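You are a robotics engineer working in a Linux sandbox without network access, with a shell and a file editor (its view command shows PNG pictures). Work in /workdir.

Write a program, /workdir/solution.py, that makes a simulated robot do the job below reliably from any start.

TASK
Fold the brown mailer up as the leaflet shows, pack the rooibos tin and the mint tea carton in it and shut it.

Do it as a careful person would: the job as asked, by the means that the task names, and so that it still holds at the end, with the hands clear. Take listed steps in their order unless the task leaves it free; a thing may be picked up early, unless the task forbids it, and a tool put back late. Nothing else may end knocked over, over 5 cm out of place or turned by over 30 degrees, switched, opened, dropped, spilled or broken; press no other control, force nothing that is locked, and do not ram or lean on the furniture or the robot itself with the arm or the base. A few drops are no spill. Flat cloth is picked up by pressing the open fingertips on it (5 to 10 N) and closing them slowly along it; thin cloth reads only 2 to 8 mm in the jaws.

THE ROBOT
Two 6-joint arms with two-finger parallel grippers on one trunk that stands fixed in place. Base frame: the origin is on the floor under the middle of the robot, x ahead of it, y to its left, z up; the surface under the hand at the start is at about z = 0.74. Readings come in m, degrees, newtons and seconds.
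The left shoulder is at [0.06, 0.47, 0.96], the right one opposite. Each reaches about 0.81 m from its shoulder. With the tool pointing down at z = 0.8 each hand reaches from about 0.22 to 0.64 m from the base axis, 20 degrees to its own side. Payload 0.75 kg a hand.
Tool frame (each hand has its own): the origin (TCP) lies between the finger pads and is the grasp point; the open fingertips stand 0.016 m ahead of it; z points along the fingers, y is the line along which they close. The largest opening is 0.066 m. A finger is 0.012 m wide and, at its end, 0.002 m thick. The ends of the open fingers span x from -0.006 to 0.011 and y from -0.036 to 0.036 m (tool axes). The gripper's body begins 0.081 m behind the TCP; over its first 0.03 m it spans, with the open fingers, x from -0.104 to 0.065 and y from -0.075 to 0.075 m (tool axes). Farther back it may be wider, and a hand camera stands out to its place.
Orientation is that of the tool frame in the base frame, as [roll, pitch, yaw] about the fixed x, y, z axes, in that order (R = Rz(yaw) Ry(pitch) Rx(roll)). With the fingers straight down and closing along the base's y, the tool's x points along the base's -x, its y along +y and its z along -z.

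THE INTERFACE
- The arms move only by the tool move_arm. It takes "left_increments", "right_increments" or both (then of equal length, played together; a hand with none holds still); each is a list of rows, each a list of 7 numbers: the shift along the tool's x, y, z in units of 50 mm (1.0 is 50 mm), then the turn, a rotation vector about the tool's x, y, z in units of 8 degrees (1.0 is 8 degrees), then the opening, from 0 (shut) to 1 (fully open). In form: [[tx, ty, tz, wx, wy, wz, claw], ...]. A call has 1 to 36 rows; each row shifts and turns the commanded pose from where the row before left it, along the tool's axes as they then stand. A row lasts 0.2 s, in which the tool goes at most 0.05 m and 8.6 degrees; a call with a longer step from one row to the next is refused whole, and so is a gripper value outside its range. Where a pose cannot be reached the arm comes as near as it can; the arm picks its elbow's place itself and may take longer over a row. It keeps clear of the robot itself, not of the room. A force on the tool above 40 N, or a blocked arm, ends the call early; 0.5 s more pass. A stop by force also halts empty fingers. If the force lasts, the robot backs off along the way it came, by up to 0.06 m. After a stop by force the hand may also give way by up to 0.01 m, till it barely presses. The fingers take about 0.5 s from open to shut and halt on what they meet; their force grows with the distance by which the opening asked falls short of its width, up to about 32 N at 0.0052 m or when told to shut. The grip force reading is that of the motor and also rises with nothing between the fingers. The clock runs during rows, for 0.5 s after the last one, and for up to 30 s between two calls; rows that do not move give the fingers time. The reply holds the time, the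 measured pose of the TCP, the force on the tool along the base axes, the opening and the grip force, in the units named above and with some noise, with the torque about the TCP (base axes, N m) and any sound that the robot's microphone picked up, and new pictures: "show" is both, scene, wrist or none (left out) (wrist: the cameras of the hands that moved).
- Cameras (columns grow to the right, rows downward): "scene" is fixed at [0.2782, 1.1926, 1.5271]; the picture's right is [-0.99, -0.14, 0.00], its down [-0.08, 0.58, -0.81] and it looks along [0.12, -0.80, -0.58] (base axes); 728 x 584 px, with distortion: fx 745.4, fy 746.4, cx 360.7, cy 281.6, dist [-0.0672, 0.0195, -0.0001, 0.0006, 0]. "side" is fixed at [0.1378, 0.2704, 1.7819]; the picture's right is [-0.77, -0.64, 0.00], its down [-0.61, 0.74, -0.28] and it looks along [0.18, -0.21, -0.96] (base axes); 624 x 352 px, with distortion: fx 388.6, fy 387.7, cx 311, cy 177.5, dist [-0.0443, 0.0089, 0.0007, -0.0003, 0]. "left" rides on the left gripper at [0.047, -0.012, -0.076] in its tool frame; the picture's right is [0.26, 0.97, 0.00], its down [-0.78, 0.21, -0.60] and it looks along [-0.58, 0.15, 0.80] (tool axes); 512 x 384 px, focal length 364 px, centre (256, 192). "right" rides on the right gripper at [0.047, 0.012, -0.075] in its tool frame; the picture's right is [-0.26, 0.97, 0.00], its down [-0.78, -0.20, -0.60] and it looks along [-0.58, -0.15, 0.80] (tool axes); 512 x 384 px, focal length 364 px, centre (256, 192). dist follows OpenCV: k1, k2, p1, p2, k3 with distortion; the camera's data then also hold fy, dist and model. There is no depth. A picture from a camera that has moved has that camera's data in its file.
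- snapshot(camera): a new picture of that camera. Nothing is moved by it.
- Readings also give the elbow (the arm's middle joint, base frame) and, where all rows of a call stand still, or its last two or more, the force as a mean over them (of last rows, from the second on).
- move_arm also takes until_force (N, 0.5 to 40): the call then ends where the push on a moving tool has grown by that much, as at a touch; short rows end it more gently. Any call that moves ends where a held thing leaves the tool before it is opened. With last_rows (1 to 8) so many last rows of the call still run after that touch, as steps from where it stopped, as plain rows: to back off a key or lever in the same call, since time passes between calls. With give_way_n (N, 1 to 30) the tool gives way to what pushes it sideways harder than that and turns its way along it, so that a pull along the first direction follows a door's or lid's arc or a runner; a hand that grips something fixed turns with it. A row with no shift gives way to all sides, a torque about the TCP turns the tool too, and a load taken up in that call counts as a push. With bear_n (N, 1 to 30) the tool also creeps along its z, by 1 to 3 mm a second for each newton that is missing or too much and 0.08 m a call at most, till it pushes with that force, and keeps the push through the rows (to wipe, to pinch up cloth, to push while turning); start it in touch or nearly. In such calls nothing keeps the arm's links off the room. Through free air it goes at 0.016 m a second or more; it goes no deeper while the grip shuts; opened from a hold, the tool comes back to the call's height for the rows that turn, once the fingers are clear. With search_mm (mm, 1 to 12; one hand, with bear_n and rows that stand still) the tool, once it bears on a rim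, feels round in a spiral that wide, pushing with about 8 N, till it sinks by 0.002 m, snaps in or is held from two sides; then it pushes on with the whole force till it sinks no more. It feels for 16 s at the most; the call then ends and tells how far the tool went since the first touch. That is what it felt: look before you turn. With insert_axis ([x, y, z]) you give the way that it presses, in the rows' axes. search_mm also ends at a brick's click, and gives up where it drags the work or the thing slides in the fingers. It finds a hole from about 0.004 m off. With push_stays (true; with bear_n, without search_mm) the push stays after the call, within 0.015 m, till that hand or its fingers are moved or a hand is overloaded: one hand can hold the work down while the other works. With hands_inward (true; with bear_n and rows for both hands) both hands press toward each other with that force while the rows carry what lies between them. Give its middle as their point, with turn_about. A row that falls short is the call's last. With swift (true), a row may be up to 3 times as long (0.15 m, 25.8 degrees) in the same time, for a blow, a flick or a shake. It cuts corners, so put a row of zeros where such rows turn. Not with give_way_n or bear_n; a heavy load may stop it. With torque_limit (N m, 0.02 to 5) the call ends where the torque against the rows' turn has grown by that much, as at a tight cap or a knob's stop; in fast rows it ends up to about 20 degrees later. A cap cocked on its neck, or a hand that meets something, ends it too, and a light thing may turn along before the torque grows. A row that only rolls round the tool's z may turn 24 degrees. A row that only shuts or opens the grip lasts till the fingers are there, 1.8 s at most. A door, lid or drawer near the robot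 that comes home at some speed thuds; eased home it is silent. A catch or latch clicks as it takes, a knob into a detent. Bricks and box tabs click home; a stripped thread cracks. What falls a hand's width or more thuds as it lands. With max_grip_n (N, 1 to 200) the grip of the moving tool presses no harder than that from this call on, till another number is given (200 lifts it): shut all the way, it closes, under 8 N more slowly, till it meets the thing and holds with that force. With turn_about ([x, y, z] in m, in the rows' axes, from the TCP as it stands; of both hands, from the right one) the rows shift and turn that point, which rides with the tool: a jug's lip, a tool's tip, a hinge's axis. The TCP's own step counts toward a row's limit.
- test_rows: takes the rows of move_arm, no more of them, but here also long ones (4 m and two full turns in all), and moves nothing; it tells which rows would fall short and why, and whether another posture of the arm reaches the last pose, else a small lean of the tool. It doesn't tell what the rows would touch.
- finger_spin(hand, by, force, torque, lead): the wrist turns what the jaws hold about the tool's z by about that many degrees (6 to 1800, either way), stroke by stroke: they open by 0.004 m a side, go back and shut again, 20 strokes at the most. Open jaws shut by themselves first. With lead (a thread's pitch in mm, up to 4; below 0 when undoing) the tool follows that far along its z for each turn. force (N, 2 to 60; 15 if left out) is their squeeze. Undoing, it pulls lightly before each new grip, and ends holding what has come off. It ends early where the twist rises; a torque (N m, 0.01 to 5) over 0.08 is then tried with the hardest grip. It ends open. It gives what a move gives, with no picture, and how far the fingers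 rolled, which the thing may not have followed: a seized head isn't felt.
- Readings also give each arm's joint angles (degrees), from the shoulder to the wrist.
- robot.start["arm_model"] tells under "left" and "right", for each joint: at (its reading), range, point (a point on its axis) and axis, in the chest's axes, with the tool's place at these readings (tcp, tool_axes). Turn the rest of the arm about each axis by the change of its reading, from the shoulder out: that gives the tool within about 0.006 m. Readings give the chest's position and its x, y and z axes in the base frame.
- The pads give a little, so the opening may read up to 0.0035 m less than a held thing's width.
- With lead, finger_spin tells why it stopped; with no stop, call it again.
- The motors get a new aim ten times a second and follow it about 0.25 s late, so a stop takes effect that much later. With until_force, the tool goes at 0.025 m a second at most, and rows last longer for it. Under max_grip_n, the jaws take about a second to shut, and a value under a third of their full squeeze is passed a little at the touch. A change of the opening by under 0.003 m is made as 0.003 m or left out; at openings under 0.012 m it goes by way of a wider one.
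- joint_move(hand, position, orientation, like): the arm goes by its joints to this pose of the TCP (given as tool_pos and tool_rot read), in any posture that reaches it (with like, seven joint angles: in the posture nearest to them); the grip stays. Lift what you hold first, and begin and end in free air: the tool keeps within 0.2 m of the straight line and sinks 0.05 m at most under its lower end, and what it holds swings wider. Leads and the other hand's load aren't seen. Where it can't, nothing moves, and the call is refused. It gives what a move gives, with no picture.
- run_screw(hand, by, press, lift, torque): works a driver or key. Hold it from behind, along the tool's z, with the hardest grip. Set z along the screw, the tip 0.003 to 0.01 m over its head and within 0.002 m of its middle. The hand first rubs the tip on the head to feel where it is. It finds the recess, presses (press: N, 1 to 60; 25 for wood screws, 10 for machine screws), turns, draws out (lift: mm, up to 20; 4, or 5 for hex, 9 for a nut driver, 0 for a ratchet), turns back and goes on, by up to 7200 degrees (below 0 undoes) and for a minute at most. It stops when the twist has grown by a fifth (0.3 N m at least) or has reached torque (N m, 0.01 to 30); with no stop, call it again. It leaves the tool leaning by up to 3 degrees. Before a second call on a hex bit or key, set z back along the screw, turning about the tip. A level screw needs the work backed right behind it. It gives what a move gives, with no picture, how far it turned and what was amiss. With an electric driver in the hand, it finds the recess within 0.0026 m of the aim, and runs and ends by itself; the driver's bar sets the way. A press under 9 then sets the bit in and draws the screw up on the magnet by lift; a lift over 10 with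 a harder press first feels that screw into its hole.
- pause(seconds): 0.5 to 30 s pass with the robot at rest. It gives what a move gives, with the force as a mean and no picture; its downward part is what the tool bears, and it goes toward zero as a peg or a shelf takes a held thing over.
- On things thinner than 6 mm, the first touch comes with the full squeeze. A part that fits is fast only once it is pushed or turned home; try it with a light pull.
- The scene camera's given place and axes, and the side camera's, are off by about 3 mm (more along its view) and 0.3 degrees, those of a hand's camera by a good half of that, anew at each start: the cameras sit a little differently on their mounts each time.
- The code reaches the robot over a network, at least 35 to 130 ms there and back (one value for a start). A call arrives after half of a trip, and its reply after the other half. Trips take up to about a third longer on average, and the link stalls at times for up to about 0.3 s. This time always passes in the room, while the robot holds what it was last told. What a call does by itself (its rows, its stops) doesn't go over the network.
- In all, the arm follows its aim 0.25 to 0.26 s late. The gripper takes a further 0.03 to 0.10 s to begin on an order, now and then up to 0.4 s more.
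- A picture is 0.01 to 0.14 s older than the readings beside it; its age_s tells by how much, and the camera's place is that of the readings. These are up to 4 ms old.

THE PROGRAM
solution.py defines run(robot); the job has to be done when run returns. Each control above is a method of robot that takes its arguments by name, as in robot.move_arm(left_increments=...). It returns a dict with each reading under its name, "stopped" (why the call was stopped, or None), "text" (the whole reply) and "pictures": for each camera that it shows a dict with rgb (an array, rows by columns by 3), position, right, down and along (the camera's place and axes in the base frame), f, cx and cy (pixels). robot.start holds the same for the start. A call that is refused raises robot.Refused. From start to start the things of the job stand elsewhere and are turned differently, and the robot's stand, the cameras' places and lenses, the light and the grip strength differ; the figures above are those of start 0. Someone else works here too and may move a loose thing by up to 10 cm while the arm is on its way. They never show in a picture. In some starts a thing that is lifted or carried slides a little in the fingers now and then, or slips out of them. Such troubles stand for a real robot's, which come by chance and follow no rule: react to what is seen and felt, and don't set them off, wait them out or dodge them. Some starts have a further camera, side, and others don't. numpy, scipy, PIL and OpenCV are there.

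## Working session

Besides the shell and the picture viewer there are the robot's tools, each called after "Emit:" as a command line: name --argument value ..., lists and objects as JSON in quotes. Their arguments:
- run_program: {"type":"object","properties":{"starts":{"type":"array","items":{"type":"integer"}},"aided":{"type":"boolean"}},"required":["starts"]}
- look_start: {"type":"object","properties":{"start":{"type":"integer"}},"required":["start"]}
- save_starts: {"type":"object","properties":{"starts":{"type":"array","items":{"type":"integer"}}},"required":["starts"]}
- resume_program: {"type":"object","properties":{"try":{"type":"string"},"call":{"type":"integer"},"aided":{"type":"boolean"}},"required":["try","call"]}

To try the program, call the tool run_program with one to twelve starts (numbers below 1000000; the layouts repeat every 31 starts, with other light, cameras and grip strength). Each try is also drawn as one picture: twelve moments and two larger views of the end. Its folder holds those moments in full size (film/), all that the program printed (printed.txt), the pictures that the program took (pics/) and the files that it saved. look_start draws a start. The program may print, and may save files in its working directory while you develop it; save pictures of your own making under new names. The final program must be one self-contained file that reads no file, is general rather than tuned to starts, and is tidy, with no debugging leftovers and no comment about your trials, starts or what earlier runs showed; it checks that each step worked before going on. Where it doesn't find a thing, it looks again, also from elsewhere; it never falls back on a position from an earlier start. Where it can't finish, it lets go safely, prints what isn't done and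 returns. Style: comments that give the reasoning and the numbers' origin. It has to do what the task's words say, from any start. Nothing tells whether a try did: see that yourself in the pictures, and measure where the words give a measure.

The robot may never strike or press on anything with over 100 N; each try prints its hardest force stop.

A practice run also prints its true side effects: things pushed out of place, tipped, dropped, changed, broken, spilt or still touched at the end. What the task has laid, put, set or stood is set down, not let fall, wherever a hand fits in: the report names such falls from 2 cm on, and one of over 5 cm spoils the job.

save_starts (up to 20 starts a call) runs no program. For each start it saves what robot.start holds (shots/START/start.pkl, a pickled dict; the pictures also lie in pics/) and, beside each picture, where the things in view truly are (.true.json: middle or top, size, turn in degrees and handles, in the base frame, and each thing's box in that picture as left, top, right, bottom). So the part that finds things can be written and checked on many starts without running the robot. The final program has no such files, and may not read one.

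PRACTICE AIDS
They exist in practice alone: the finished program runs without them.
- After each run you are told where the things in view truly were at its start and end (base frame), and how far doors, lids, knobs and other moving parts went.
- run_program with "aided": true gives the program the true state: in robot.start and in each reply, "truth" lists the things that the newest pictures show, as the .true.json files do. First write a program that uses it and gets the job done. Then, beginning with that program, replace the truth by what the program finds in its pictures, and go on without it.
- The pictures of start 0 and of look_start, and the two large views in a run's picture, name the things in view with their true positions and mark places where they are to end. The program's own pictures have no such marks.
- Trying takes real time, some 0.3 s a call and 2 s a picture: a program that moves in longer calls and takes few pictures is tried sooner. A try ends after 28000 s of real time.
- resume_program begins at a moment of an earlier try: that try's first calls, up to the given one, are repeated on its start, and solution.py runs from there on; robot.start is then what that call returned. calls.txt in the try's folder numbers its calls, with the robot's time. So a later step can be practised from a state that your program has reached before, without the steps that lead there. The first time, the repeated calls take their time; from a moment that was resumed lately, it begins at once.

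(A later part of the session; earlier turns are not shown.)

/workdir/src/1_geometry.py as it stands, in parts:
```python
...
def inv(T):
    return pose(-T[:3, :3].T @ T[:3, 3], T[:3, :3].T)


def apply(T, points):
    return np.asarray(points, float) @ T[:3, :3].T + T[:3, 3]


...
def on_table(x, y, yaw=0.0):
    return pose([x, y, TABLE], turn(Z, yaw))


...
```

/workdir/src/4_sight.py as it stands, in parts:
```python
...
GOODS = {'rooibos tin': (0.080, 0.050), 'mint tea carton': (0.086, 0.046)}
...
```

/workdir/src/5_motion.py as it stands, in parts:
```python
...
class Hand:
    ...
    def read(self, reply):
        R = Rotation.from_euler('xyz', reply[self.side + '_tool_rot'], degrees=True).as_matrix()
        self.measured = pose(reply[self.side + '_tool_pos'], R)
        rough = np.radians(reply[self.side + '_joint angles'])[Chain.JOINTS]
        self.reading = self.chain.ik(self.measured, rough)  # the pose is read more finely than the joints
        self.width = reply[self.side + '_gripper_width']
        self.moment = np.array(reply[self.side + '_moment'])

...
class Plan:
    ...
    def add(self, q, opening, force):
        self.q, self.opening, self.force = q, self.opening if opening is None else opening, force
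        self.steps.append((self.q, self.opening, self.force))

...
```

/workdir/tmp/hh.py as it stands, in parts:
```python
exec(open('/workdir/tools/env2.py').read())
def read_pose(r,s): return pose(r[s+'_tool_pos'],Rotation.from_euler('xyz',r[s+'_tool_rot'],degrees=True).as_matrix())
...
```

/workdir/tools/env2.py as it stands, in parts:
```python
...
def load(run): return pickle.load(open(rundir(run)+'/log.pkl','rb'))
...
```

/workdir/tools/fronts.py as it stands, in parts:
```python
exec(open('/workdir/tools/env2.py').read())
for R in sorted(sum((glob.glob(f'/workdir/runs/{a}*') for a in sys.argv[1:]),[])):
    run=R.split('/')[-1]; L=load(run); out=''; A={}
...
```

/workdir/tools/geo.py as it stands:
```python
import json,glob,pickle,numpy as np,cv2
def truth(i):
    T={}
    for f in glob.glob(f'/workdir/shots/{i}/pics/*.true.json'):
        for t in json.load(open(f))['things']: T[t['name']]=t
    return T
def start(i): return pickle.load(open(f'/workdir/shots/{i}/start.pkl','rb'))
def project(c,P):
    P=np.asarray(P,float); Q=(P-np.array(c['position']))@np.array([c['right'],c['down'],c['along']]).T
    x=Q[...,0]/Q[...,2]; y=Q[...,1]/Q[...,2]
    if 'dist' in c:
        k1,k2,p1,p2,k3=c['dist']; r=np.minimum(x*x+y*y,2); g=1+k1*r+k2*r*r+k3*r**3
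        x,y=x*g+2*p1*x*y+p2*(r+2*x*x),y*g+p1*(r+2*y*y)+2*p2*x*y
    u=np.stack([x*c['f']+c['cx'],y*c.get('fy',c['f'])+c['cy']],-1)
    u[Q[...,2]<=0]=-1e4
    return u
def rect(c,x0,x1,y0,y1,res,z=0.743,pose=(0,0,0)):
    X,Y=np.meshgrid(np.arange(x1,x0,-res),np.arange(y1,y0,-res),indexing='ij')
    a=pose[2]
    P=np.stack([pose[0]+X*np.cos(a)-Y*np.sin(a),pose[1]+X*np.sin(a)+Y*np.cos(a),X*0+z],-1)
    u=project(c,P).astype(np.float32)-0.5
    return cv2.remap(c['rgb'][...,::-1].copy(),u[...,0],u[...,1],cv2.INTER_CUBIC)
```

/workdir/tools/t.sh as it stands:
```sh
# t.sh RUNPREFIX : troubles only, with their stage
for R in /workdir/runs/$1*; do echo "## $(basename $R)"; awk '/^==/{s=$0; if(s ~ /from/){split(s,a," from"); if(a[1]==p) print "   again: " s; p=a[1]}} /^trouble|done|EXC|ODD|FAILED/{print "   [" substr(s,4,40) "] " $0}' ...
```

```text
truly, parts that move: brown mailer left inner wall turns from 90 (shut) to 0 (open) degrees: 0 at the start, 0 to 107.5 on the way, 89.5 at the end; brown mailer left wall top turns from 90 (shut) to 0 (open) degrees: 0 at the start, -0.2 to 98.6 on the way, 89.8 at the end; brown mailer left outer wall turns from 90 (shut) to 0 (open) degrees: -0 at the start, -0.1 to 90.6 on the way, 89.6 at the end; brown mailer left front ear turns from 90 (shut) to 0 (open) degrees: -0 at the start, -27.9 to 172 on the way, 89.5 at the end; brown mailer left back ear turns from 90 (shut) to 0 (open) degrees: 0 at the start, -25.6 to 172 on the way, 89.5 at the end; brown mailer right back ear turns from 90 (shut) to 0 (open) degrees: 0 at the start, -13 to 172 on the way, 89.5 at the end; brown mailer right outer wall turns from 90 (shut) to 0 (open) degrees: -0 at the start, -0 to 91.1 on the way, 89.6 at the end; brown mailer right wall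 top turns from 90 (shut) to 0 (open) degrees: 0 at the start, -0.8 to 84.7 on the way, 80.4 at the end

start 123: the program ran to its end; ended at 875 s after 321 calls; force stops 0; side effects: none; picture: runs/091_start123/film.png
truly, at the start (base frame, m): brown mailer middle [0.377, -0.146, 0.741], turned -103.0 degrees; rooibos tin middle [0.321, 0.265, 0.749], turned 64.0 degrees; brown mailer inside top [0.381, -0.147, 0.743], turned -103.0 degrees; mint tea carton middle [0.473, -0.399, 0.749], turned -134.0 degrees; brown mailer left front ear middle [0.32, -0.009, 0.741], turned to -0.0 degrees (shut 90.0, open 0.0); brown mailer right outer wall middle [0.348, -0.272, 0.741], turned to -0.0 degrees (shut 90.0, open 0.0); brown mailer right wall top middle [0.34, -0.306, 0.741], turned to 0.0 degrees (shut 90.0, open 0.0); brown mailer right front ear middle [0.265, -0.243, 0.741], turned to -0.0 degrees (shut 90.0, open 0.0); brown mailer right inner wall middle [0.332, -0.34, 0.741], turned to 0.0 degrees (shut 90.0, open 0.0); brown mailer left wall top middle [0.414, 0.015, 0.741], turned to 0.0 degrees (shut 90.0, open 0.0); brown mailer left inner wall middle [0.422, 0.048, 0.741], turned to 0.0 degrees (shut 90.0, open 0.0); brown mailer right back ear middle [0.434, -0.282, 0.741], turned to 0.0 degrees (shut 90.0, open 0.0); brown mailer left outer wall middle [0.406, -0.019, 0.741], turned to -0.0 degrees (shut 90.0, open 0.0); brown mailer front wall middle [0.292, -0.126, 0.741], turned to 0.0 degrees (shut 90.0, open 0.0); brown mailer back wall middle [0.463, -0.166, 0.741], turned to -0.0 degrees (shut 90.0, open 0.0); brown mailer right lid wing middle [0.522, -0.293, 0.741], turned to 0.0 degrees (shut 90.0, open 0.0)
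truly, at the end (base frame, m): brown mailer middle [0.374, -0.014, 0.741], turned -93.0 degrees; rooibos tin middle [0.374, 0.016, 0.752], turned 177.0 degrees; brown mailer inside top [0.378, -0.015, 0.743], turned -93.0 degrees; mint tea carton middle [0.372, -0.055, 0.752], turned 179.0 degrees; brown mailer right wall top middle [0.369, -0.109, 0.805], turned to 80.5 degrees (shut 90.0, open 0.0); brown mailer left wall top middle [0.378, 0.081, 0.805], turned to 80.3 degrees (shut 90.0, open 0.0); brown mailer right outer wall middle [0.369, -0.113, 0.773], turned to 89.6 degrees (shut 90.0, open 0.0); brown mailer right back ear middle [0.4, -0.111, 0.771], turned to 89.5 degrees (shut 90.0, open 0.0); brown mailer left outer wall middle [0.378, 0.084, 0.773], turned to 89.6 degrees (shut 90.0, open 0.0); brown mailer right inner wall middle [0.369, -0.106, 0.775], turned to 98.8 degrees (shut 90.0, open 0.0); brown mailer right front ear middle [0.337, -0.108, 0.772], turned to 89.5 degrees (shut 90.0, open 0.0); brown mailer left front ear middle [0.346, 0.082, 0.772], turned to 89.5 degrees (shut 90.0, open 0.0); brown mailer right lid wing middle [0.371, -0.098, 0.779], turned to 97.7 degrees (shut 90.0, open 0.0); brown mailer left inner wall middle [0.378, 0.077, 0.775], turned to 98.9 degrees (shut 90.0, open 0.0); brown mailer left back ear middle [0.409, 0.079, 0.771], turned to 89.5 degrees (shut 90.0, open 0.0); brown mailer left lid wing middle [0.379, 0.07, 0.779], turned to 96.4 degrees (shut 90.0, open 0.0)
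truly, parts that move: brown mailer left front ear turns from 90 (shut) to 0 (open) degrees: -0 at the start, -33.7 to 172 on the way, 89.5 at the end; brown mailer right outer wall turns from 90 (shut) to 0 (open) degrees: -0 at the start, -0.1 to 91.2 on the way, 89.6 at the end; brown mailer right wall top turns from 90 (shut) to 0 (open) degrees: 0 at the start, -0.5 to 94.3 on the way, 80.5 at the end; brown mailer right front ear turns from 90 (shut) to 0 (open) degrees: -0 at the start, -33.7 to 172 on the way, 89.5 at the end; brown mailer right inner wall turns from 90 (shut) to 0 (open) degrees: 0 at the start, 0 to 108.6 on the way, 98.8 at the end; brown mailer left wall top turns from 90 (shut) to 0 (open) degrees: 0 at the start, -0.1 to 98.5 on the way, 80.3 at the end; brown mailer left inner wall turns from 90 (shut) to 0 (open) degrees: 0 at the start, -0.1 to 106.6 on the way, 98.9 at the end; brown mailer right back ear turns from 90 (shut) to 0 (open) degrees: 0 at the start, -13.3 to 172 on the way, 89.5 at the end
```

```bash
cd /workdir && sh tools/t.sh 091 170; echo; sed -n '/== crease the lid/,$p' runs/091_start113/out.txt | cut -c1-220
```

```text
## 091_start112
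   [raise the back wall from #26 t=30] trouble: the rooibos tin is no longer under the hand
   again: == raise the back wall from #39 t=54
   [roll the right wall in from #189 t=478] #234 roll_side<side_wall r 19 92 48 w9.7 | Rinner=100 Rtop=80 ODD {'heard': 'click, click'}
   [roll the left wall in from #240 t=598] #262 roll_side<side_wall l 17 90 50 w10.5 | Linner=100 Ltop=80 ODD {'heard': 'click, click'}
   [shut the lid from #344 t=893] done: the mailer is folded, packed and shut
## 091_start113
   [roll the right wall in from #170 t=442] #194 roll_side<side_wall r 23 85 52 e 5 -7 7 w31.7 | Rbear=94 Rtop=95 Rinner=41 Rfear=94 ODD {'stopped in row 9 (right hand)':
   [roll the right wall in from #170 t=442] #205 roll_side<side_wall r 16 90 50 w13.1 | Rtop=82 Rinner=99 ODD {'heard': 'click, click'}
   [roll the left wall in from #211 t=545] #233 roll_side<side_wall l 17 90 50 w10.7 | Ltop=81 Linner=100 ODD {'heard': 'click, click'}
   again: == shut the lid from #347 t=928
   again: == shut the lid from #353 t=942
   again: == shut the lid from #359 t=957
   again: == shut the lid from #365 t=971
   [shut the lid from #365 t=971] not done, with all that follows it: shut the lid (it has not held after five tries)
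## 091_start114
   [raise the back wall from #26 t=29] trouble: the rooibos tin is no longer under the hand
   again: == raise the back wall from #39 t=49
   [raise the back wall from #39 t=49] #107 lift_back<back_wall l 84 104 86 e 18 9 -3 w14.4 | Lwing=30 back=65 ODD {'stopped in row 10 (left hand)': 'the held thing left 
   [raise the back wall from #39 t=49] #108 lift_back<back_wall l 66 98 89 w2.2 r -13 3 19 w65.5 | Lwing=4 back=84 lid=0 ODD {'stopped in row 8 (left hand)': 'the held th
   [roll the right wall in from #203 t=487] #236 roll_side<side_wall r 18 91 51 w11.9 | Rtop=82 Rinner=98 ODD {'heard': 'click, click'}
   [roll the left wall in from #242 t=586] #263 roll_side<side_wall l 17 92 49 w9.7 | Linner=100 Ltop=80 ODD {'heard': 'click, click'}
   again: == shut the lid from #357 t=908
   [shut the lid from #357 t=908] done: the mailer is folded, packed and shut
## 091_start115
   [roll the right wall in from #161 t=426] #190 roll_side<side_wall r 20 89 49 e 3 -5 1 w8.9 | Rinner=101 Rtop=80 ODD {'heard': 'click, click'}
   [roll the left wall in from #196 t=521] #215 roll_side<side_wall l 19 92 53 w8.9 | lid=-1 ODD {'heard': 'click, click'}
   [shut the lid from #295 t=823] done: the mailer is folded, packed and shut
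## 091_start116
   [raise the back wall from #26 t=30] trouble: the mint tea carton is no longer under the hand
   again: == raise the back wall from #56 t=82
   [roll the right wall in from #193 t=480] #223 roll_side<side_wall r 19 91 48 w9.5 ODD {'heard': 'click, click'}
   [roll the left wall in from #229 t=577] #255 roll_side<side_wall l 21 92 51 e 3 -2 2 w8.5 | box(373 -10 0) Ltop=80 Linner=100 ODD {'heard': 'click, click'}
   [shut the lid from #336 t=890] done: the mailer is folded, packed and shut
## 091_start117
   [raise the back wall from #26 t=30] trouble: the left hand has not got hold of the lid (opening 0.0 mm)
   again: == raise the back wall from #84 t=159
   [roll the right wall in from #184 t=486] #220 roll_side<side_wall r 19 89 50 w15.1 | Rtop=80 Rinner=100 ODD {'heard': 'click, click'}
   [roll the left wall in from #226 t=590] #230 pry<stand_side l -14 204 20 e 1 10 -0 w65.8 ODD {'stopped in row 6 (left hand)': 'the force on the tool passed its limit a
   [roll the left wall in from #226 t=590] #251 roll_side<side_wall l 16 91 45 w12.7 | Ltop=80 ODD {'heard': 'click, click'}
   [shut the lid from #331 t=893] done: the mailer is folded, packed and shut
## 091_start118
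   [raise the back wall from #26 t=31] trouble: the wing has not come up
   again: == raise the back wall from #80 t=122
   [raise the back wall from #80 t=122] #81 back_wall r -12 -1 20 w66.0 ODD {'right hand out of reach, approached as far as the arm can': "row 32 (row 32: the arm would m
   [roll the right wall in from #178 t=448] #212 roll_side<side_wall r 18 86 46 e 1 -6 0 w31.7 | Rinner=62 Rbear=89 Router=88 Rtop=84 Rfear=89 front=86 ODD {'stopped in r
   [roll the right wall in from #178 t=448] #220 roll_side<side_wall r 16 91 46 w10.9 ODD {'heard': 'click, click'}
   [roll the left wall in from #226 t=559] #252 roll_side<side_wall l 17 90 49 w15.5 | Linner=100 Ltop=81 ODD {'heard': 'click, click'}
   [shut the lid from #333 t=864] done: the mailer is folded, packed and shut
## 091_start119
   [roll the right wall in from #163 t=431] #193 roll_side<side_wall r 22 93 49 e 4 -0 1 w9.6 | Rtop=80 Rinner=101 ODD {'heard': 'click, click'}
   [roll the left wall in from #199 t=527] #220 roll_side<side_wall l 18 92 51 w9.6 | Ltop=80 Linner=100 ODD {'heard': 'click, click'}
   [pack the rooibos tin from #226 t=612] trouble: the left hand cannot reach [0.634 0.2   0.87 ]
   again: == pack the rooibos tin from #233 t=621
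   [pack the rooibos tin from #233 t=621] trouble: the left hand cannot reach [0.634 0.2   0.87 ]
   again: == pack the rooibos tin from #240 t=629
   [pack the rooibos tin from #240 t=629] trouble: the left hand cannot reach [0.634 0.2   0.87 ]
   again: == pack the rooibos tin from #247 t=638
   [pack the rooibos tin from #247 t=638] trouble: the left hand cannot reach [0.634 0.2   0.87 ]
   again: == pack the rooibos tin from #254 t=646
   [pack the rooibos tin from #254 t=646] trouble: the left hand cannot reach [0.634 0.2   0.87 ]
   [pack the rooibos tin from #254 t=646] not done, with all that follows it: pack the rooibos tin (it has not held after five tries)
## 091_start120
   [roll the right wall in from #188 t=458] #212 roll_side<side_wall r 20 88 51 e 2 -4 6 w15.6 | box(370 6 1) Rtop=90 Rbear=89 Rinner=74 Router=89 Rfear=89 ODD {'stopped 
   [roll the right wall in from #188 t=458] #220 roll_side<side_wall r 17 91 52 w10.5 ODD {'heard': 'click, click'}
   [roll the left wall in from #226 t=554] #250 roll_side<side_wall l 18 91 49 w13.3 | Ltop=83 Linner=98 ODD {'heard': 'click, click'}
   [shut the lid from #332 t=854] done: the mailer is folded, packed and shut
## 091_start121
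   [roll the right wall in from #166 t=444] #198 roll_side<side_wall r 18 92 51 w10.9 | Rtop=80 Rinner=100 ODD {'heard': 'click, click'}
   [roll the left wall in from #204 t=541] #228 roll_side<side_wall l 20 90 52 w11.8 | Ltop=80 Linner=100 ODD {'heard': 'click, click'}
   [shut the lid from #309 t=844] done: the mailer is folded, packed and shut
## 091_start122
   [lift the front wall from #94 t=193] #100 drag<slide l 27 204 19 e -129 -13 -30 w65.6 r 23 193 21 e -137 12 -29 w65.9 | box(335 -2 -3) ODD {'stopped in row 4 (right ha
   [roll the right wall in from #170 t=434] #194 roll_side<side_wall r 16 85 47 e -1 -6 2 w32.7 | Rinner=61 Rbear=89 Router=88 Rtop=85 Rfear=89 front=86 back=87 ODD {'sto
   [roll the right wall in from #170 t=434] #201 roll_side<side_wall r 17 91 47 w9.7 | Rinner=100 Rtop=80 ODD {'heard': 'click, click'}
   [roll the left wall in from #207 t=531] #229 roll_side<side_wall l 17 91 51 w9.7 | Ltop=80 Linner=101 ODD {'heard': 'click, click'}
   [shut the lid from #310 t=827] done: the mailer is folded, packed and shut
## 091_start123
   [roll the right wall in from #161 t=430] #193 roll_side<side_wall r 17 92 47 w11.2 ODD {'heard': 'click, click'}
   [roll the left wall in from #199 t=528] #223 roll_side<side_wall l 17 89 48 w12.2 | box(371 -3 1) Linner=101 Ltop=80 ODD {'heard': 'click, click'}
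   [shut the lid from #306 t=841] done: the mailer is folded, packed and shut

== crease the lid from #307 t=823
#308 square_tray<lean_lid r -51 20 73 e 6 -2 15 w2.3 | rooi(397 32 3 179) mint(390 -36 3 179) box(394 -1 -2) front=84 tuck=116 lid=11 back=86
#309 square_tray<lean_lid r -57 140 149 w30.4 | rooi(393 32 3 -180) mint(386 -37 3 180) box(390 -1 -1) tuck=67
#310 watch<square_tray l -2 248 121 w66.0 r -2 249 121 w66.0
  look ok le+ri+sc mis 0.00 1s box(386 0 -1) err(-4 1 0) Ltop=78/88 Linner=101/91 Rwing=87/98 Rtop=78/84 Rinner=101/95
  look ok le+ri+sc mis 0.00 1s box(386 0 -1) err(-4 1 0) Ltop=78/88 Linner=101/91 Rwing=87/98 Rtop=78/84 Rinner=101/95
#314 square_tray<lean_lid l -52 15 75 e 5 -7 17 w2.6 | rooi(397 31 11 -180) mint(390 -38 12 180) box(393 -2 -1) TILT9 tuck=116 lid=23
#315 square_tray<lean_lid l -55 138 151 e 1 -4 3 w30.2 | rooi(391 31 3 -180) mint(385 -38 3 -180) box(391 -2 0) tuck=68
#316 watch<square_tray l 0 248 121 w66.0 r -1 249 120 w66.0
  look ok le+ri+sc mis 0.04 1s box(387 -1 0) err(-4 1 0) Ltop=78/88 Linner=101/91 Rwing=87/98 Rtop=78/84 Rinner=101/95
  look ok le+ri+sc mis 0.04 2s box(387 -1 0) err(-4 1 0) Ltop=78/88 Linner=101/91 Rwing=87/98 Rtop=78/84 Rinner=101/95
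#320 square_tray<lean_lid r -51 19 76 e 6 -3 17 w1.9 | rooi(399 35 3 -180) mint(393 -34 3 180) box(403 3 0) tuck=116 lid=18
#321 square_tray<lean_lid r -58 140 148 w29.9 | rooi(385 35 3 -180) mint(379 -35 3 180) box(389 2 0) tuck=69
#322 watch<square_tray l 1 249 121 w66.0 r 0 250 120 w65.9
  look ok le+ri+sc mis 0.05 1s box(385 3 -0) err(-4 1 -0) Ltop=79/88 Linner=101/91 Rwing=87/98 Rtop=78/84 Rinner=101/95
  look ok le+ri+sc mis 0.05 1s box(385 3 -0) err(-4 1 -0) Ltop=79/88 Linner=101/91 Rwing=87/98 Rtop=78/84 Rinner=101/95
#326 lean_lid l -4 0 182 w66.0 | rooi(372 34 3 178) mint(364 -36 3 178) box(376 1 -2) lid=22 back=91 front=89
#327 lean_lid l -62 -0 111 w66.0 | rooi(377 33 3 177) box(380 0 -4) lid=74
#328 lean_lid l -26 158 198 w66.0
#329 watch l -1 248 119 w66.0 r -1 250 119 w65.9
  look ok le+ri+sc mis 0.00 1s box(376 1 -3) err(-4 1 1) lid=45 tuck=69 Ltop=79/88 Linner=101/91 Rwing=86/98 Rtop=79/84 Rinner=101/95
== shut the lid from #332 t=895
#333 curl_tuck<shut_lid l -25 8 162 w43.0 r 95 129 80 w65.9 | lid=43
#334 curl_tuck<shut_lid l -25 9 150 w43.1 r 70 9 53 e -1 -1 4 w65.9
#335 curl_tuck<shut_lid l -24 7 149 w40.3 r 70 10 52 w66.0 | tuck=80
#336 curl_tuck<shut_lid l -28 5 142 w37.7 r 70 9 52 w65.9 | tuck=96 lid=47
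#337 curl_tuck<shut_lid l -34 5 131 w32.3 r 70 9 52 w66.0 | tuck=109 lid=52
#338 curl_tuck<shut_lid l -40 5 120 w32.3 r 71 9 52 w66.0 | tuck=115 lid=59
#339 curl_tuck<shut_lid l -44 4 110 w32.4 r 71 9 52 w66.0 | lid=65
#340 curl_tuck<shut_lid l -49 5 99 w32.3 r 71 9 52 w66.0 | lid=71
#341 curl_tuck<shut_lid l -57 -3 99 w50.4 r 73 8 53 e 2 -2 3 w65.9 | rooi(374 29 3 176) mint(363 -42 3 176) box(376 -4 -5) tuck=102
#342 shut_lid l -58 -3 128 w50.3 | lid=84 tuck=95
#343 shut_lid r 94 128 80 w65.9
#344 watch l -15 246 121 e -0 -3 1 w66.0 r 14 250 118 w65.9
  look ok le+ri+sc mis 0.00 1s box(373 -5 -4) err(-4 0 -0) lid=84 tuck=90 Ltop=79/88 Linner=101/92 Rwing=86/98 Rtop=79/84 Rinner=101/95
== shut the lid from #347 t=928
#348 shut_lid l -59 -2 100 w50.0
#349 shut_lid l -58 -4 127 w50.0 | mint(365 -46 3 176) box(378 -8 -4)
#350 watch l -18 247 121 w66.0 r 17 249 120 w65.9
  look ok le+ri+sc mis 0.00 2s box(375 -8 -4) err(-3 0 -0) lid=84 tuck=89 Ltop=79/88 Linner=101/92 Rwing=86/98 Rtop=79/84 Rinner=101/95
== shut the lid from #353 t=942
#354 shut_lid l -59 -5 99 w50.0
#355 shut_lid l -59 -3 127 w50.0 | rooi(377 24 3 176) box(380 -10 -4)
#356 watch l -20 247 120 w66.0 r 16 249 119 w65.9
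  look ok le+ri+sc mis 0.00 2s box(376 -9 -4) err(-4 1 -0) lid=84 tuck=90 Ltop=79/88 Linner=101/92 Rwing=86/98 Rtop=79/84 Rinner=101/95
== shut the lid from #359 t=957
#360 shut_lid l -59 -5 100 w50.0
#361 shut_lid l -58 -4 127 w50.0 | mint(370 -51 3 177) box(382 -13 -4)
#362 watch l -18 247 120 w66.0 r 16 248 121 w65.9
  look ok le+ri+sc mis 0.00 1s box(378 -12 -4) err(-4 1 0) lid=84 tuck=90 Ltop=79/88 Linner=101/92 Rwing=86/98 Rtop=79/84 Rinner=101/95
== shut the lid from #365 t=971
#366 shut_lid l -58 -4 100 e 0 -1 3 w50.0
#367 shut_lid l -59 -2 127 w50.0 | rooi(381 20 3 177) box(384 -14 -4)
#368 watch l -17 247 120 w66.0 r 15 248 120 w65.9
  look ok le+ri+sc mis 0.00 1s box(380 -14 -4) err(-4 0 0) lid=84 tuck=90 Ltop=79/88 Linner=101/92 Rwing=86/98 Rtop=79/84 Rinner=101/95
not done, with all that follows it: shut the lid (it has not held after five tries)
#372 withdraw l -18 249 121 w66.0 r 15 248 121 w65.9
#373 withdraw l -19 248 120 w66.0
#374 withdraw r 13 249 119 e -3 -0 -1 w65.9
real 09:48:13 777
```

```bash
cd /workdir && grep -n "rooi" runs/091_start119/out.txt | cut -c1-200; sed -n '/== pack the/,$p' runs/091_start119/out.txt | cut -c1-220
```

```text
2:#1 survey l -105 237 202 w66.0 r -59 79 200 w66.0 | rooi(296 188 0 3) mint(542 -437 0 -166) box(360 -132 -8)
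18:#35 carry<move l 194 356 56 w49.2 | rooi(610 194 33 -180)
19:#36 carry<set_down l 193 357 22 w49.2 | rooi(609 195 0 180)
177:== pack the rooibos tin from #226 t=612
184:== pack the rooibos tin from #233 t=621
191:== pack the rooibos tin from #240 t=629
198:== pack the rooibos tin from #247 t=638
205:== pack the rooibos tin from #254 t=646
212:not done, with all that follows it: pack the rooibos tin (it has not held after five tries)
== pack the rooibos tin from #226 t=612
trouble: the left hand cannot reach [0.634 0.2   0.87 ]
#227 withdraw l -2 252 120 w66.0 r 2 247 119 w66.0
#228 withdraw l -1 250 119 w66.0
#229 withdraw r 3 249 119 w66.0
#230 watch l -0 248 121 w66.0 r 3 250 119 w66.0
  look ok le+ri+sc mis 0.00 1s box(375 3 -0) err(1 3 1)
== pack the rooibos tin from #233 t=621
trouble: the left hand cannot reach [0.634 0.2   0.87 ]
#234 withdraw l 0 248 122 w66.0 r 0 250 119 w66.0
#235 withdraw l -1 248 122 w66.0
#236 withdraw r 2 250 119 w66.0
#237 watch l -1 248 121 w66.0 r 1 250 119 w66.0
  look ok le+ri+sc mis 0.00 1s box(375 3 -0) err(1 3 1)
== pack the rooibos tin from #240 t=629
trouble: the left hand cannot reach [0.634 0.2   0.87 ]
#241 withdraw l -2 248 122 w66.0 r 1 250 120 w66.0
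#242 withdraw l -1 247 119 w66.0
#243 withdraw r 2 251 120 w66.0
#244 watch l 1 248 121 w66.0 r 2 251 120 w66.0
  look ok le+ri+sc mis 0.00 1s box(375 3 -0) err(1 3 1)
== pack the rooibos tin from #247 t=638
trouble: the left hand cannot reach [0.634 0.2   0.87 ]
#248 withdraw l -1 249 120 w66.0 r 0 251 115 e -1 1 -5 w66.0
#249 withdraw l -1 249 120 w66.0
#250 withdraw r 2 250 118 w66.0
#251 watch l -0 248 121 w66.0 r -0 250 118 w66.0
  look ok le+ri+sc mis 0.00 1s box(375 3 -0) err(1 3 1)
== pack the rooibos tin from #254 t=646
trouble: the left hand cannot reach [0.634 0.2   0.87 ]
#255 withdraw l 0 248 122 w66.0 r 1 249 118 w66.0
#256 withdraw l 0 248 122 w66.0
#257 withdraw r 1 249 119 w66.0
#258 watch l -4 248 118 w66.0 r 1 249 120 w66.0
  look ok le+ri+sc mis 0.00 1s box(375 3 -0) err(1 3 1)
not done, with all that follows it: pack the rooibos tin (it has not held after five tries)
#262 withdraw l -4 248 119 w66.0 r 2 250 120 w66.0
#263 withdraw l -3 248 120 w66.0
#264 withdraw r 2 250 120 w66.0
real 09:47:45 548
```

```bash
cd /workdir && sed -n '/== pack the rooibos/,/== crease the lid/p' runs/091_start113/out.txt | cut -c1-200 | sed -E 's/Ltop=[^ ]* Linner=[^ ]*//; s/Rtop=[^ ]* Rinner=[^ ]*//'; sed -n '/== shut the lid/,$p' runs/091_start114/out.txt | cut -c1-180; sed -n 10,24p runs/091_start119/out.txt | cut -c1-180
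```

```text
== pack the rooibos tin from #239 t=632
#240 locate<take l 30 427 109 w66.0 | back=89
#242 take<move l 61 439 49 e 2 -3 -1 w66.0
#244 take<move l 59 439 19 e -0 -3 -2 w66.0
#245 take<move l 61 440 22 w49.4
#246 carry<move l -42 219 116 w49.4 | rooi(348 222 93 179)
#247 carry<move l -6 33 85 w49.4 | rooi(384 35 61 179)
#248 carry<set_down l -3 33 26 w49.4 | rooi(387 35 3 179)
#249 set_down<move l -2 31 29 e 2 -1 6 w57.0
#250 set_down<move l -3 31 57 e 1 -1 4 w57.0
#251 look_in<pack l -30 8 176 w57.0
#253 look_in<pack l -40 138 135 w57.0
#254 watch l -1 248 122 w66.0 r 1 250 119 w66.0
  look ok le+ri+sc mis 0.00 1s box(376 1 -0) err(-3 1 1)  
== pack the mint tea carton from #257 t=669
#258 locate<take r 62 319 109 w66.0
#260 take<move r 91 315 49 w66.0
#262 take<move r 90 315 19 w66.0
#263 take<move r 90 315 19 w44.6
#264 carry<move r -42 155 116 w44.6 | mint(341 -155 97 180)
#265 carry<move r -10 35 81 e -3 3 -2 w44.6 | mint(375 -36 63 179)
#266 carry<set_down r -7 34 22 w44.6 | mint(379 -35 3 180)
#267 set_down<move r -4 31 25 w53.0
#268 set_down<move r -5 32 52 w53.0
#269 look_in<pack r -32 10 173 w53.0
#271 look_in<pack r -40 141 131 w53.0
#272 watch l -1 249 119 w66.0 r 2 250 120 w66.0
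  look ok le+ri+sc mis 0.00 1s box(376 1 -0) err(-3 1 1)  
== fold the tuck flap from #275 t=706
#276 hold_tray<crease_tuck r -24 1 61 w66.0
#277 hold<hold_tray r -22 3 36 w66.0
#278 hold<hold_tray r -23 5 36 e -3 5 -0 w65.8 | box(379 -1 -1)
#279 crease_tuck l 59 75 207 w1.8
#280 crease_tuck l 60 74 207 w1.8
#281 crease_tuck l 26 72 163 w1.9 | rooi(386 30 3 179) box(381 -3 -2) tuck=109
#282 crease_tuck l 7 196 202 w29.8 | mint(379 -39 3 179)
#283 crease_tuck r 2 250 120 w66.0 | tuck=60
#284 watch l -2 248 122 w65.8 r 0 250 120 w66.0
  look ok le+ri+sc mis 0.00 2s box(377 -2 -2) err(-4 1 0) tuck=63  
== fold the left wing in from #287 t=751
#288 hold_tray<fold_wing r -23 0 61 w66.0
#289 hold<hold_tray r -21 3 36 e -0 3 -0 w66.0
#290 pinch<fold_wing l 43 94 122 w49.9 | Lwing=103
#291 pinch<fold_wing l 57 84 121 w4.0 | Lwing=172
#292 fold_wing l 52 175 131 w60.4 | Lwing=99
#293 fold_wing r 6 249 120 w66.0
#294 watch l -8 247 121 w66.0 r 5 250 120 w66.0
  look ok le+ri+sc mis 0.00 1s box(377 -2 -2) err(-4 1 0) Lwing=98/99  
== fold the right wing in from #297 t=787
#298 hold_tray<fold_wing l -21 -1 63 e 2 -1 4 w66.0
#299 hold<hold_tray l -19 -0 37 w66.0
#300 pinch<fold_wing r 41 97 120 w50.0 | Rwing=102
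#301 pinch<fold_wing r 57 86 120 w3.8 | Rwing=172
#302 fold_wing r 49 176 131 w60.4 | Rwing=99
#303 fold_wing l -8 248 120 w66.0
#304 watch l -6 248 122 w66.0 r 4 248 120 w66.0
  look ok le+ri+sc mis 0.00 1s box(378 -2 -1) err(-3 1 1)  Rwing=88/98 
== crease the lid from #307 t=823
== shut the lid from #342 t=875
#343 curl_tuck<shut_lid l -23 12 162 w45.7 r 95 128 82 w65.9 | lid=42
#344 curl_tuck<shut_lid l -24 11 151 w45.7 r 72 9 55 e 1 -1 6 w65.9
#345 curl_tuck<shut_lid l -25 10 148 w40.3 r 70 9 51 w65.9 | tuck=75 lid=45
#346 curl_tuck<shut_lid l -28 9 140 w37.8 r 70 9 50 w65.9 | tuck=93 lid=47
#347 curl_tuck<shut_lid l -34 8 131 w32.8 r 70 9 49 w65.9 | tuck=105 lid=52
#348 curl_tuck<shut_lid l -39 9 120 w32.8 r 70 10 48 w65.9 | tuck=113 lid=58
#349 curl_tuck<shut_lid l -44 10 110 e -2 3 -2 w32.4 r 69 11 48 w65.9 | box(373 6 -2) tuck=116 lid=64
#350 curl_tuck<shut_lid l -48 10 97 e -1 3 -3 w32.4 r 69 11 48 w65.9 | lid=71
#351 curl_tuck<shut_lid l -59 -0 95 w51.1 r 72 9 54 e 1 -1 4 w65.9 | rooi(373 38 3 -1) mint(370 -37 3 179) box(368 -1 -1) tuck=102
#352 shut_lid l -59 -0 125 w50.8 | box(368 2 -1) lid=92 tuck=88
#353 shut_lid r 96 129 81 w65.9
#354 watch l -4 252 120 w65.9 r 3 250 120 w65.9
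  look ok le+ri+sc mis 0.00 1s box(365 3 -1) err(-3 1 -0) lid=93 tuck=80 Ltop=78/91 Linner=101/88 Rtop=78/87 Rinner=100/92
== shut the lid from #357 t=908
#358 shut_lid l -59 1 95 e -0 4 -2 w50.0
#359 shut_lid l -59 0 124 e 1 3 -1 w50.0 | box(370 0 -1)
#360 watch l -6 252 120 w65.9 r 4 249 121 w65.9
  look ok le+ri+sc mis 0.00 1s box(367 1 -1) err(-3 1 -0) lid=94 tuck=90 Ltop=78/91 Linner=101/88 Rtop=78/87 Rinner=100/92
done: the mailer is folded, packed and shut
real 09:47:58 735
#23 watch l -47 324 121 w66.0 r 23 170 119 w66.0
  look ok le+ri+sc mis 0.00 1s box(361 -129 -8) err(1 3 0)
== raise the back wall from #26 t=30
#27 locate<park l -132 299 112 w66.0
#29 locate<take l -131 301 111 w66.0
#31 take<move l -100 307 51 w66.0
#33 take<move l -102 307 20 w66.0
#34 take<move l -100 304 21 e 1 -3 1 w49.2
#35 carry<move l 194 356 56 w49.2 | rooi(610 194 33 -180)
#36 carry<set_down l 193 357 22 w49.2 | rooi(609 195 0 180)
#37 set_down<move l 197 358 24 e 1 -0 3 w57.0
#38 set_down<move l 195 356 51 w57.0
#39 park<clear_table l 224 358 112 e -1 -4 2 w57.0
#40 watch<clear_table l -46 325 120 w66.0 r 24 169 119 w66.0
  look ok le+ri+sc mis 0.00 1s box(361 -129 -8) err(1 3 0)
```

View /workdir/runs/091_start113/film.png

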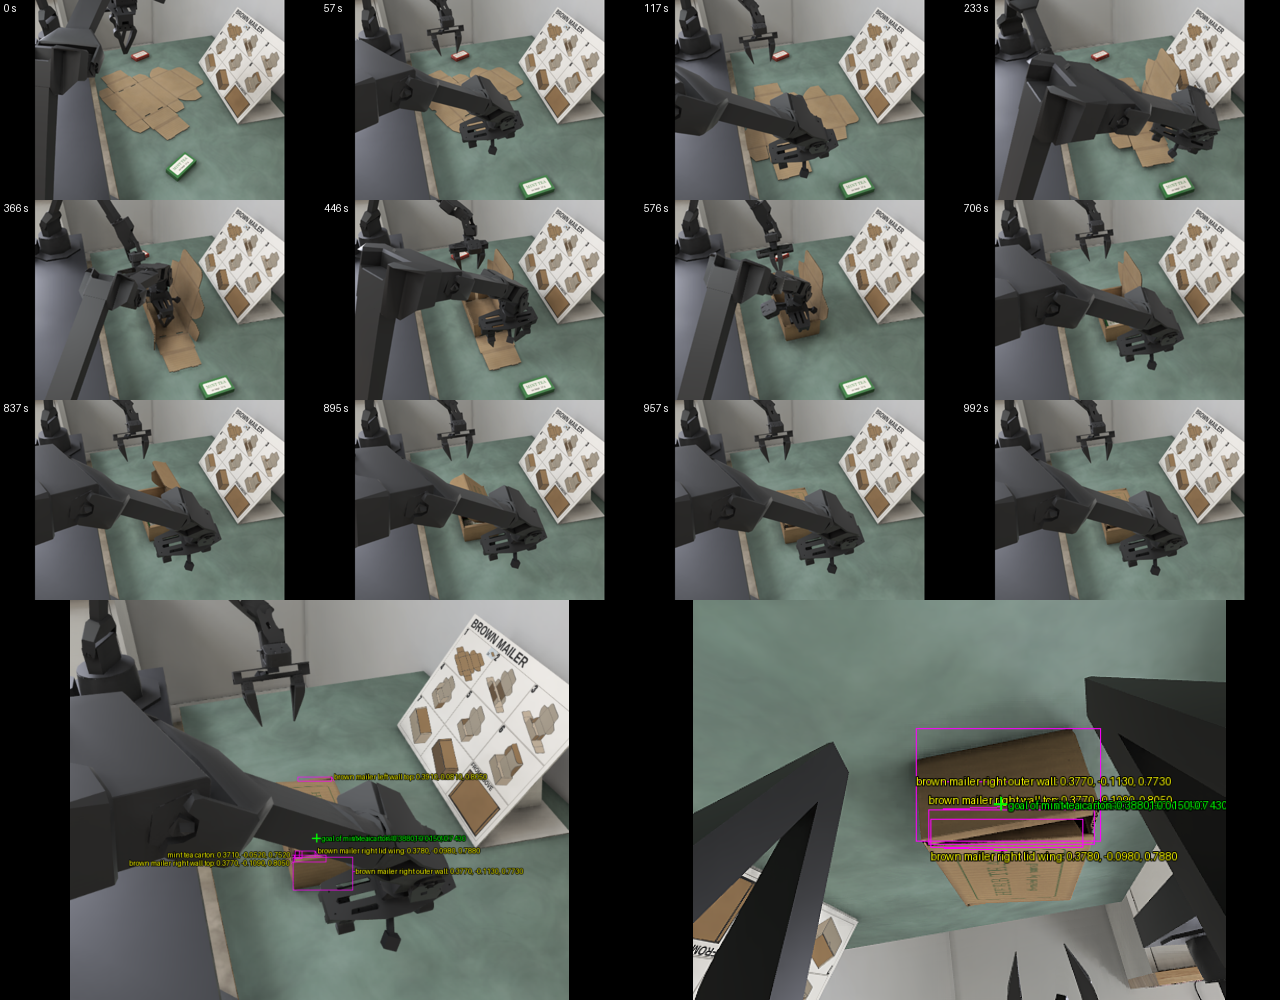

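```bash
cd /workdir && grep -h -A1 "square_tray<" runs/08[5-8]*/out.txt runs/091*/out.txt | grep -E "square_tray<|look" | sed -E 's/Ltop=[^ ]* Linner=[^ ]*//; s/Rtop=[^ ]* Rinner=[^ ]*//' | cut -c1-170 | head -40; sed -n '/lift_wing/,/again\|== raise the back wall from #84/p' runs/091_start117/out.txt | head -40 | cut -c1-200; grep -A3 "#81 back_wall" runs/091_start118/out.txt | cut -c1-400
```

```text
#285 square_tray<side_wall r -1 249 118 w65.9
#311 square_tray<side_wall r -2 249 118 w65.9
#256 square_tray<side_wall l 0 248 120 w66.0
#284 square_tray<side_wall l -1 250 119 w66.0
#292 square_tray<side_wall l -0 250 120 w66.0
#319 square_tray<side_wall l -1 250 121 w66.0
#327 square_tray<side_wall l 0 249 120 w66.0
#335 square_tray<side_wall l 0 249 120 w66.0
#248 square_tray<side_wall r -2 251 121 w65.6
#272 square_tray<pack l -2 247 119 e -2 -3 -1 w66.0
#336 square_tray<crease_tuck r -0 250 121 w66.0
#378 square_tray<fold_wing l -2 246 118 e -2 -4 -2 w65.8
#264 square_tray<side_wall r -1 249 119 w66.0
#285 square_tray<pack l -2 249 122 w66.0
#275 square_tray<crease_tuck r -57 22 60 w1.9 | mint(374 -33 3 3) box(383 -4 2)
#276 square_tray<crease_tuck r -56 140 152 e 0 -2 3 w30.0 | rooi(380 32 3 0) mint(366 -29 3 1) box(376 0 0)
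#209 square_tray<side_wall l -59 20 59 w1.7 | box(379 10 0) back=88
#210 square_tray<side_wall l -59 140 150 w29.8 | box(377 -2 0)
#279 square_tray<crease_tuck r -52 25 58 e 4 3 -0 w1.8 | mint(377 -36 3 4) box(384 -2 4)
#280 square_tray<crease_tuck r -53 144 149 e 3 2 1 w29.8 | mint(367 -34 3 0) box(376 0 0)
#329 square_tray<side_wall l -71 23 60 w6.0 | box(364 0 -4) front=70 Router=40
#239 square_tray<side_wall l -61 22 60 w2.6 | box(373 17 0) front=84 back=84
#240 square_tray<side_wall l -64 141 150 w30.0 | box(363 -2 1)
#274 square_tray<side_wall l -58 22 60 e 5 0 2 w2.3 | box(366 13 0) front=85
#275 square_tray<side_wall l -64 142 148 w30.0 | box(365 -3 1)
#317 square_tray<side_wall l -60 21 61 e 3 -1 3 w2.6 | box(365 15 1) front=85
#318 square_tray<side_wall l -63 142 149 w30.3 | box(365 -2 1)
#308 square_tray<lean_lid r -51 20 73 e 6 -2 15 w2.3 | rooi(397 32 3 179) mint(390 -36 3 179) box(394 -1 -2) front=84 tuck=116 lid=11 back=86
#309 square_tray<lean_lid r -57 140 149 w30.4 | rooi(393 32 3 -180) mint(386 -37 3 180) box(390 -1 -1) tuck=67
#314 square_tray<lean_lid l -52 15 75 e 5 -7 17 w2.6 | rooi(397 31 11 -180) mint(390 -38 12 180) box(393 -2 -1) TILT9 tuck=116 lid=23
#315 square_tray<lean_lid l -55 138 151 e 1 -4 3 w30.2 | rooi(391 31 3 -180) mint(385 -38 3 -180) box(391 -2 0) tuck=68
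#320 square_tray<lean_lid r -51 19 76 e 6 -3 17 w1.9 | rooi(399 35 3 -180) mint(393 -34 3 180) box(403 3 0) tuck=116 lid=18
#321 square_tray<lean_lid r -58 140 148 w29.9 | rooi(385 35 3 -180) mint(379 -35 3 180) box(389 2 0) tuck=69
#230 square_tray<side_wall l -54 21 59 e 4 -1 1 w2.0 | box(382 2 -2) front=89
#231 square_tray<side_wall l -55 141 149 e 3 -1 1 w30.3 | box(375 -8 0)
#64 lift_wing<back_wall l 189 113 52 w66.0 r 162 37 68 w0.0
#65 lift_wing<back_wall r 160 38 19 w0.0
#66 pry<lift_wing l 186 118 19 w65.8
#67 pry<lift_wing l 190 107 19 w66.0 LF(-21 27 10)
#68 pry<lift_wing l 191 120 62 w66.0 | Lwing=26
#69 lift_wing<back_wall l 150 159 111 w66.0 r 144 57 78 w0.0
#70 watch<back_wall l -4 249 120 w66.0 r 3 250 120 w66.0
  look ok le+ri+sc mis 0.00 1s box(312 -2 -2) err(-2 -2 0) Lwing=24/26
#74 back_wall r -13 1 19 w65.8
#75 lift_back<back_wall l 108 192 122 w66.0
#76 lift_back<back_wall l 105 89 79 w29.9 | box(313 -2 -4) Lwing=41 back=6 lid=-2
#77 lift_back<back_wall l 56 92 88 e -10 -4 -1 w0.0
trouble: the left hand has not got hold of the lid (opening 0.0 mm)
#78 withdraw l 68 96 91 w0.0 r -12 -1 24 e 1 -1 5 w66.0 | box(313 -2 -4) TILT4
#79 withdraw l -8 249 120 w0.0
#80 withdraw r 7 250 120 w66.0
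#81 watch l -9 249 118 w66.0 r 9 249 122 w66.0
  look ok le+ri+sc mis 0.01 2s box(311 -2 -4) err(-2 0 0) back=-1 Lbear=0/0 Lwing=40/41 Rbear=-1/0
== raise the back wall from #84 t=159
#81 back_wall r -12 -1 20 w66.0 ODD {'right hand out of reach, approached as far as the arm can': "row 32 (row 32: the arm would meet the robot's body; short by 0.007 m and 1.0 degrees)"}
#82 lift_back<back_wall l 109 192 120 w66.0
#83 lift_back<back_wall l 113 97 71 w31.7 | box(304 -3 -3) Lwing=36 back=36 lid=5
#84 lift_back<back_wall l 67 98 87 w2.0 | Lwing=4 back=85 lid=-0
```

```bash
cd /workdir && cat > tmp/ends.py <<'E'
exec(open('/workdir/tools/env2.py').read())
for R in sorted(sum((glob.glob(f'/workdir/runs/{a}*') for a in sys.argv[1:]),[])):
    run=R.split('/')[-1]; L=load(run); T={}; out=''; seen=set()
    for l in L:
        for t in l['r'].get('truth',[]): T[t['name']]=t
        tag=l['tag']
        for key in ('crease_tuck','lean_lid','curl_tuck'):
            if key in tag and key not in seen and all(n in T for n in GOODS):
                seen.add(key); m=T['brown mailer']; M=on_table(*m['centre'][:2],m['yaw']+90)
                out+=f" | {key[:4]} box(%.0f %.0f %.0f)"%(m['centre'][0]*1e3,m['centre'][1]*1e3,m['yaw']+90)+''.join(' %s(%.0f %.0f)'%(n[0],*apply(inv(M),T[n]['centre'])[:2]*1e3) for n in GOODS)
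    if out: print(run[4:].replace('start',''),out)
E
python3 tmp/ends.py 086 087 088 091
```

```text
19  | crea box(383 -4 2) r(4 32) m(-10 -29) | lean box(375 -2 0) r(2 33) m(-12 -29) | curl box(380 -1 1) r(1 32) m(-13 -31)
24  | crea box(384 -2 4) r(7 37) m(-9 -33) | lean box(375 -1 0) r(4 34) m(-11 -36) | curl box(383 -3 0) r(3 34) m(-12 -37)
100  | crea box(373 3 0) r(5 34) m(-1 -34) | lean box(374 2 -1) r(2 33) m(-2 -35) | curl box(378 0 0) r(1 33) m(-3 -35)
101  | crea box(365 -1 1) r(-1 32) m(3 -34) | lean box(364 -1 1) r(-2 33) m(2 -33) | curl box(369 -2 1) r(-2 33) m(2 -34)
102  | crea box(369 2 0) r(2 34) m(3 -32) | lean box(368 2 0) r(1 33) m(2 -33) | curl box(372 1 1) r(-0 33) m(1 -33)
105  | crea box(368 -6 0) r(7 36) m(1 -38) | lean box(367 -7 -1) r(5 33) m(1 -40) | curl box(371 -8 -1) r(4 33) m(1 -41)
107  | crea box(368 5 -1) r(3 35) m(1 -32) | lean box(366 5 0) r(3 37) m(-1 -32) | curl box(370 4 -1) r(1 37) m(-1 -33)
108  | crea box(371 1 0) r(4 36) m(4 -32) | lean box(371 1 0) r(3 35) m(3 -34) | curl box(373 0 0) r(2 36) m(3 -33)
109  | crea box(370 -2 1) r(2 35) m(3 -35) | lean box(370 -3 1) r(-3 33) m(-1 -36) | curl box(376 -4 2) r(-3 33) m(-1 -37)
110  | crea box(374 -1 -1) r(3 36) m(6 -35) | lean box(373 -1 -1) r(1 42) m(2 -31) | curl box(379 -3 1) r(2 43) m(2 -33)
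111  | crea box(374 -1 0) r(4 36) m(6 -36) | lean box(375 -3 -1) r(0 34) m(4 -38) | curl box(380 -4 0) r(0 34) m(3 -38)
112  | crea box(376 -6 1) r(-2 32) m(4 -38) | lean box(376 -6 1) r(-1 33) m(5 -37) | curl box(385 -8 1) r(-2 33) m(4 -38)
113  | crea box(379 0 -1) r(7 35) m(2 -33) | lean box(394 -1 -2) r(2 33) m(-3 -35) | curl box(380 0 -4) r(-5 34) m(-10 -38)
114  | crea box(372 5 -1) r(5 37) m(3 -35) | lean box(372 5 -1) r(4 37) m(3 -35) | curl box(374 4 -1) r(4 37) m(4 -35)
115  | crea box(370 0 1) r(3 35) m(1 -32) | lean box(370 0 0) r(1 33) m(1 -35) | curl box(378 -1 1) r(2 34) m(0 -35)
116  | crea box(374 -11 0) r(12 34) m(2 -35) | lean box(373 -10 -1) r(10 34) m(1 -34) | curl box(378 -12 0) r(10 34) m(2 -36)
117  | crea box(374 7 -1) r(4 37) m(3 -36) | lean box(374 7 -1) r(3 37) m(3 -36) | curl box(380 5 0) r(3 37) m(2 -37)
118  | crea box(370 -5 1) r(-1 36) m(2 -32) | lean box(370 -6 1) r(-4 34) m(-1 -35) | curl box(377 -7 1) r(-5 34) m(-1 -35)
120  | crea box(368 -6 1) r(2 35) m(0 -36) | lean box(367 -8 1) r(-3 31) m(-4 -40) | curl box(374 -11 1) r(-5 32) m(-4 -40)
121  | crea box(374 -5 0) r(8 34) m(6 -33) | lean box(372 -2 1) r(5 32) m(2 -32) | curl box(377 -4 1) r(5 32) m(3 -32)
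122  | crea box(377 4 1) r(7 34) m(2 -35) | lean box(379 1 0) r(3 32) m(-1 -37) | curl box(383 0 0) r(2 32) m(-1 -38)
123  | crea box(372 -6 1) r(2 30) m(2 -37) | lean box(371 -8 1) r(-1 30) m(-1 -38) | curl box(376 -10 1) r(-1 30) m(0 -39)
```

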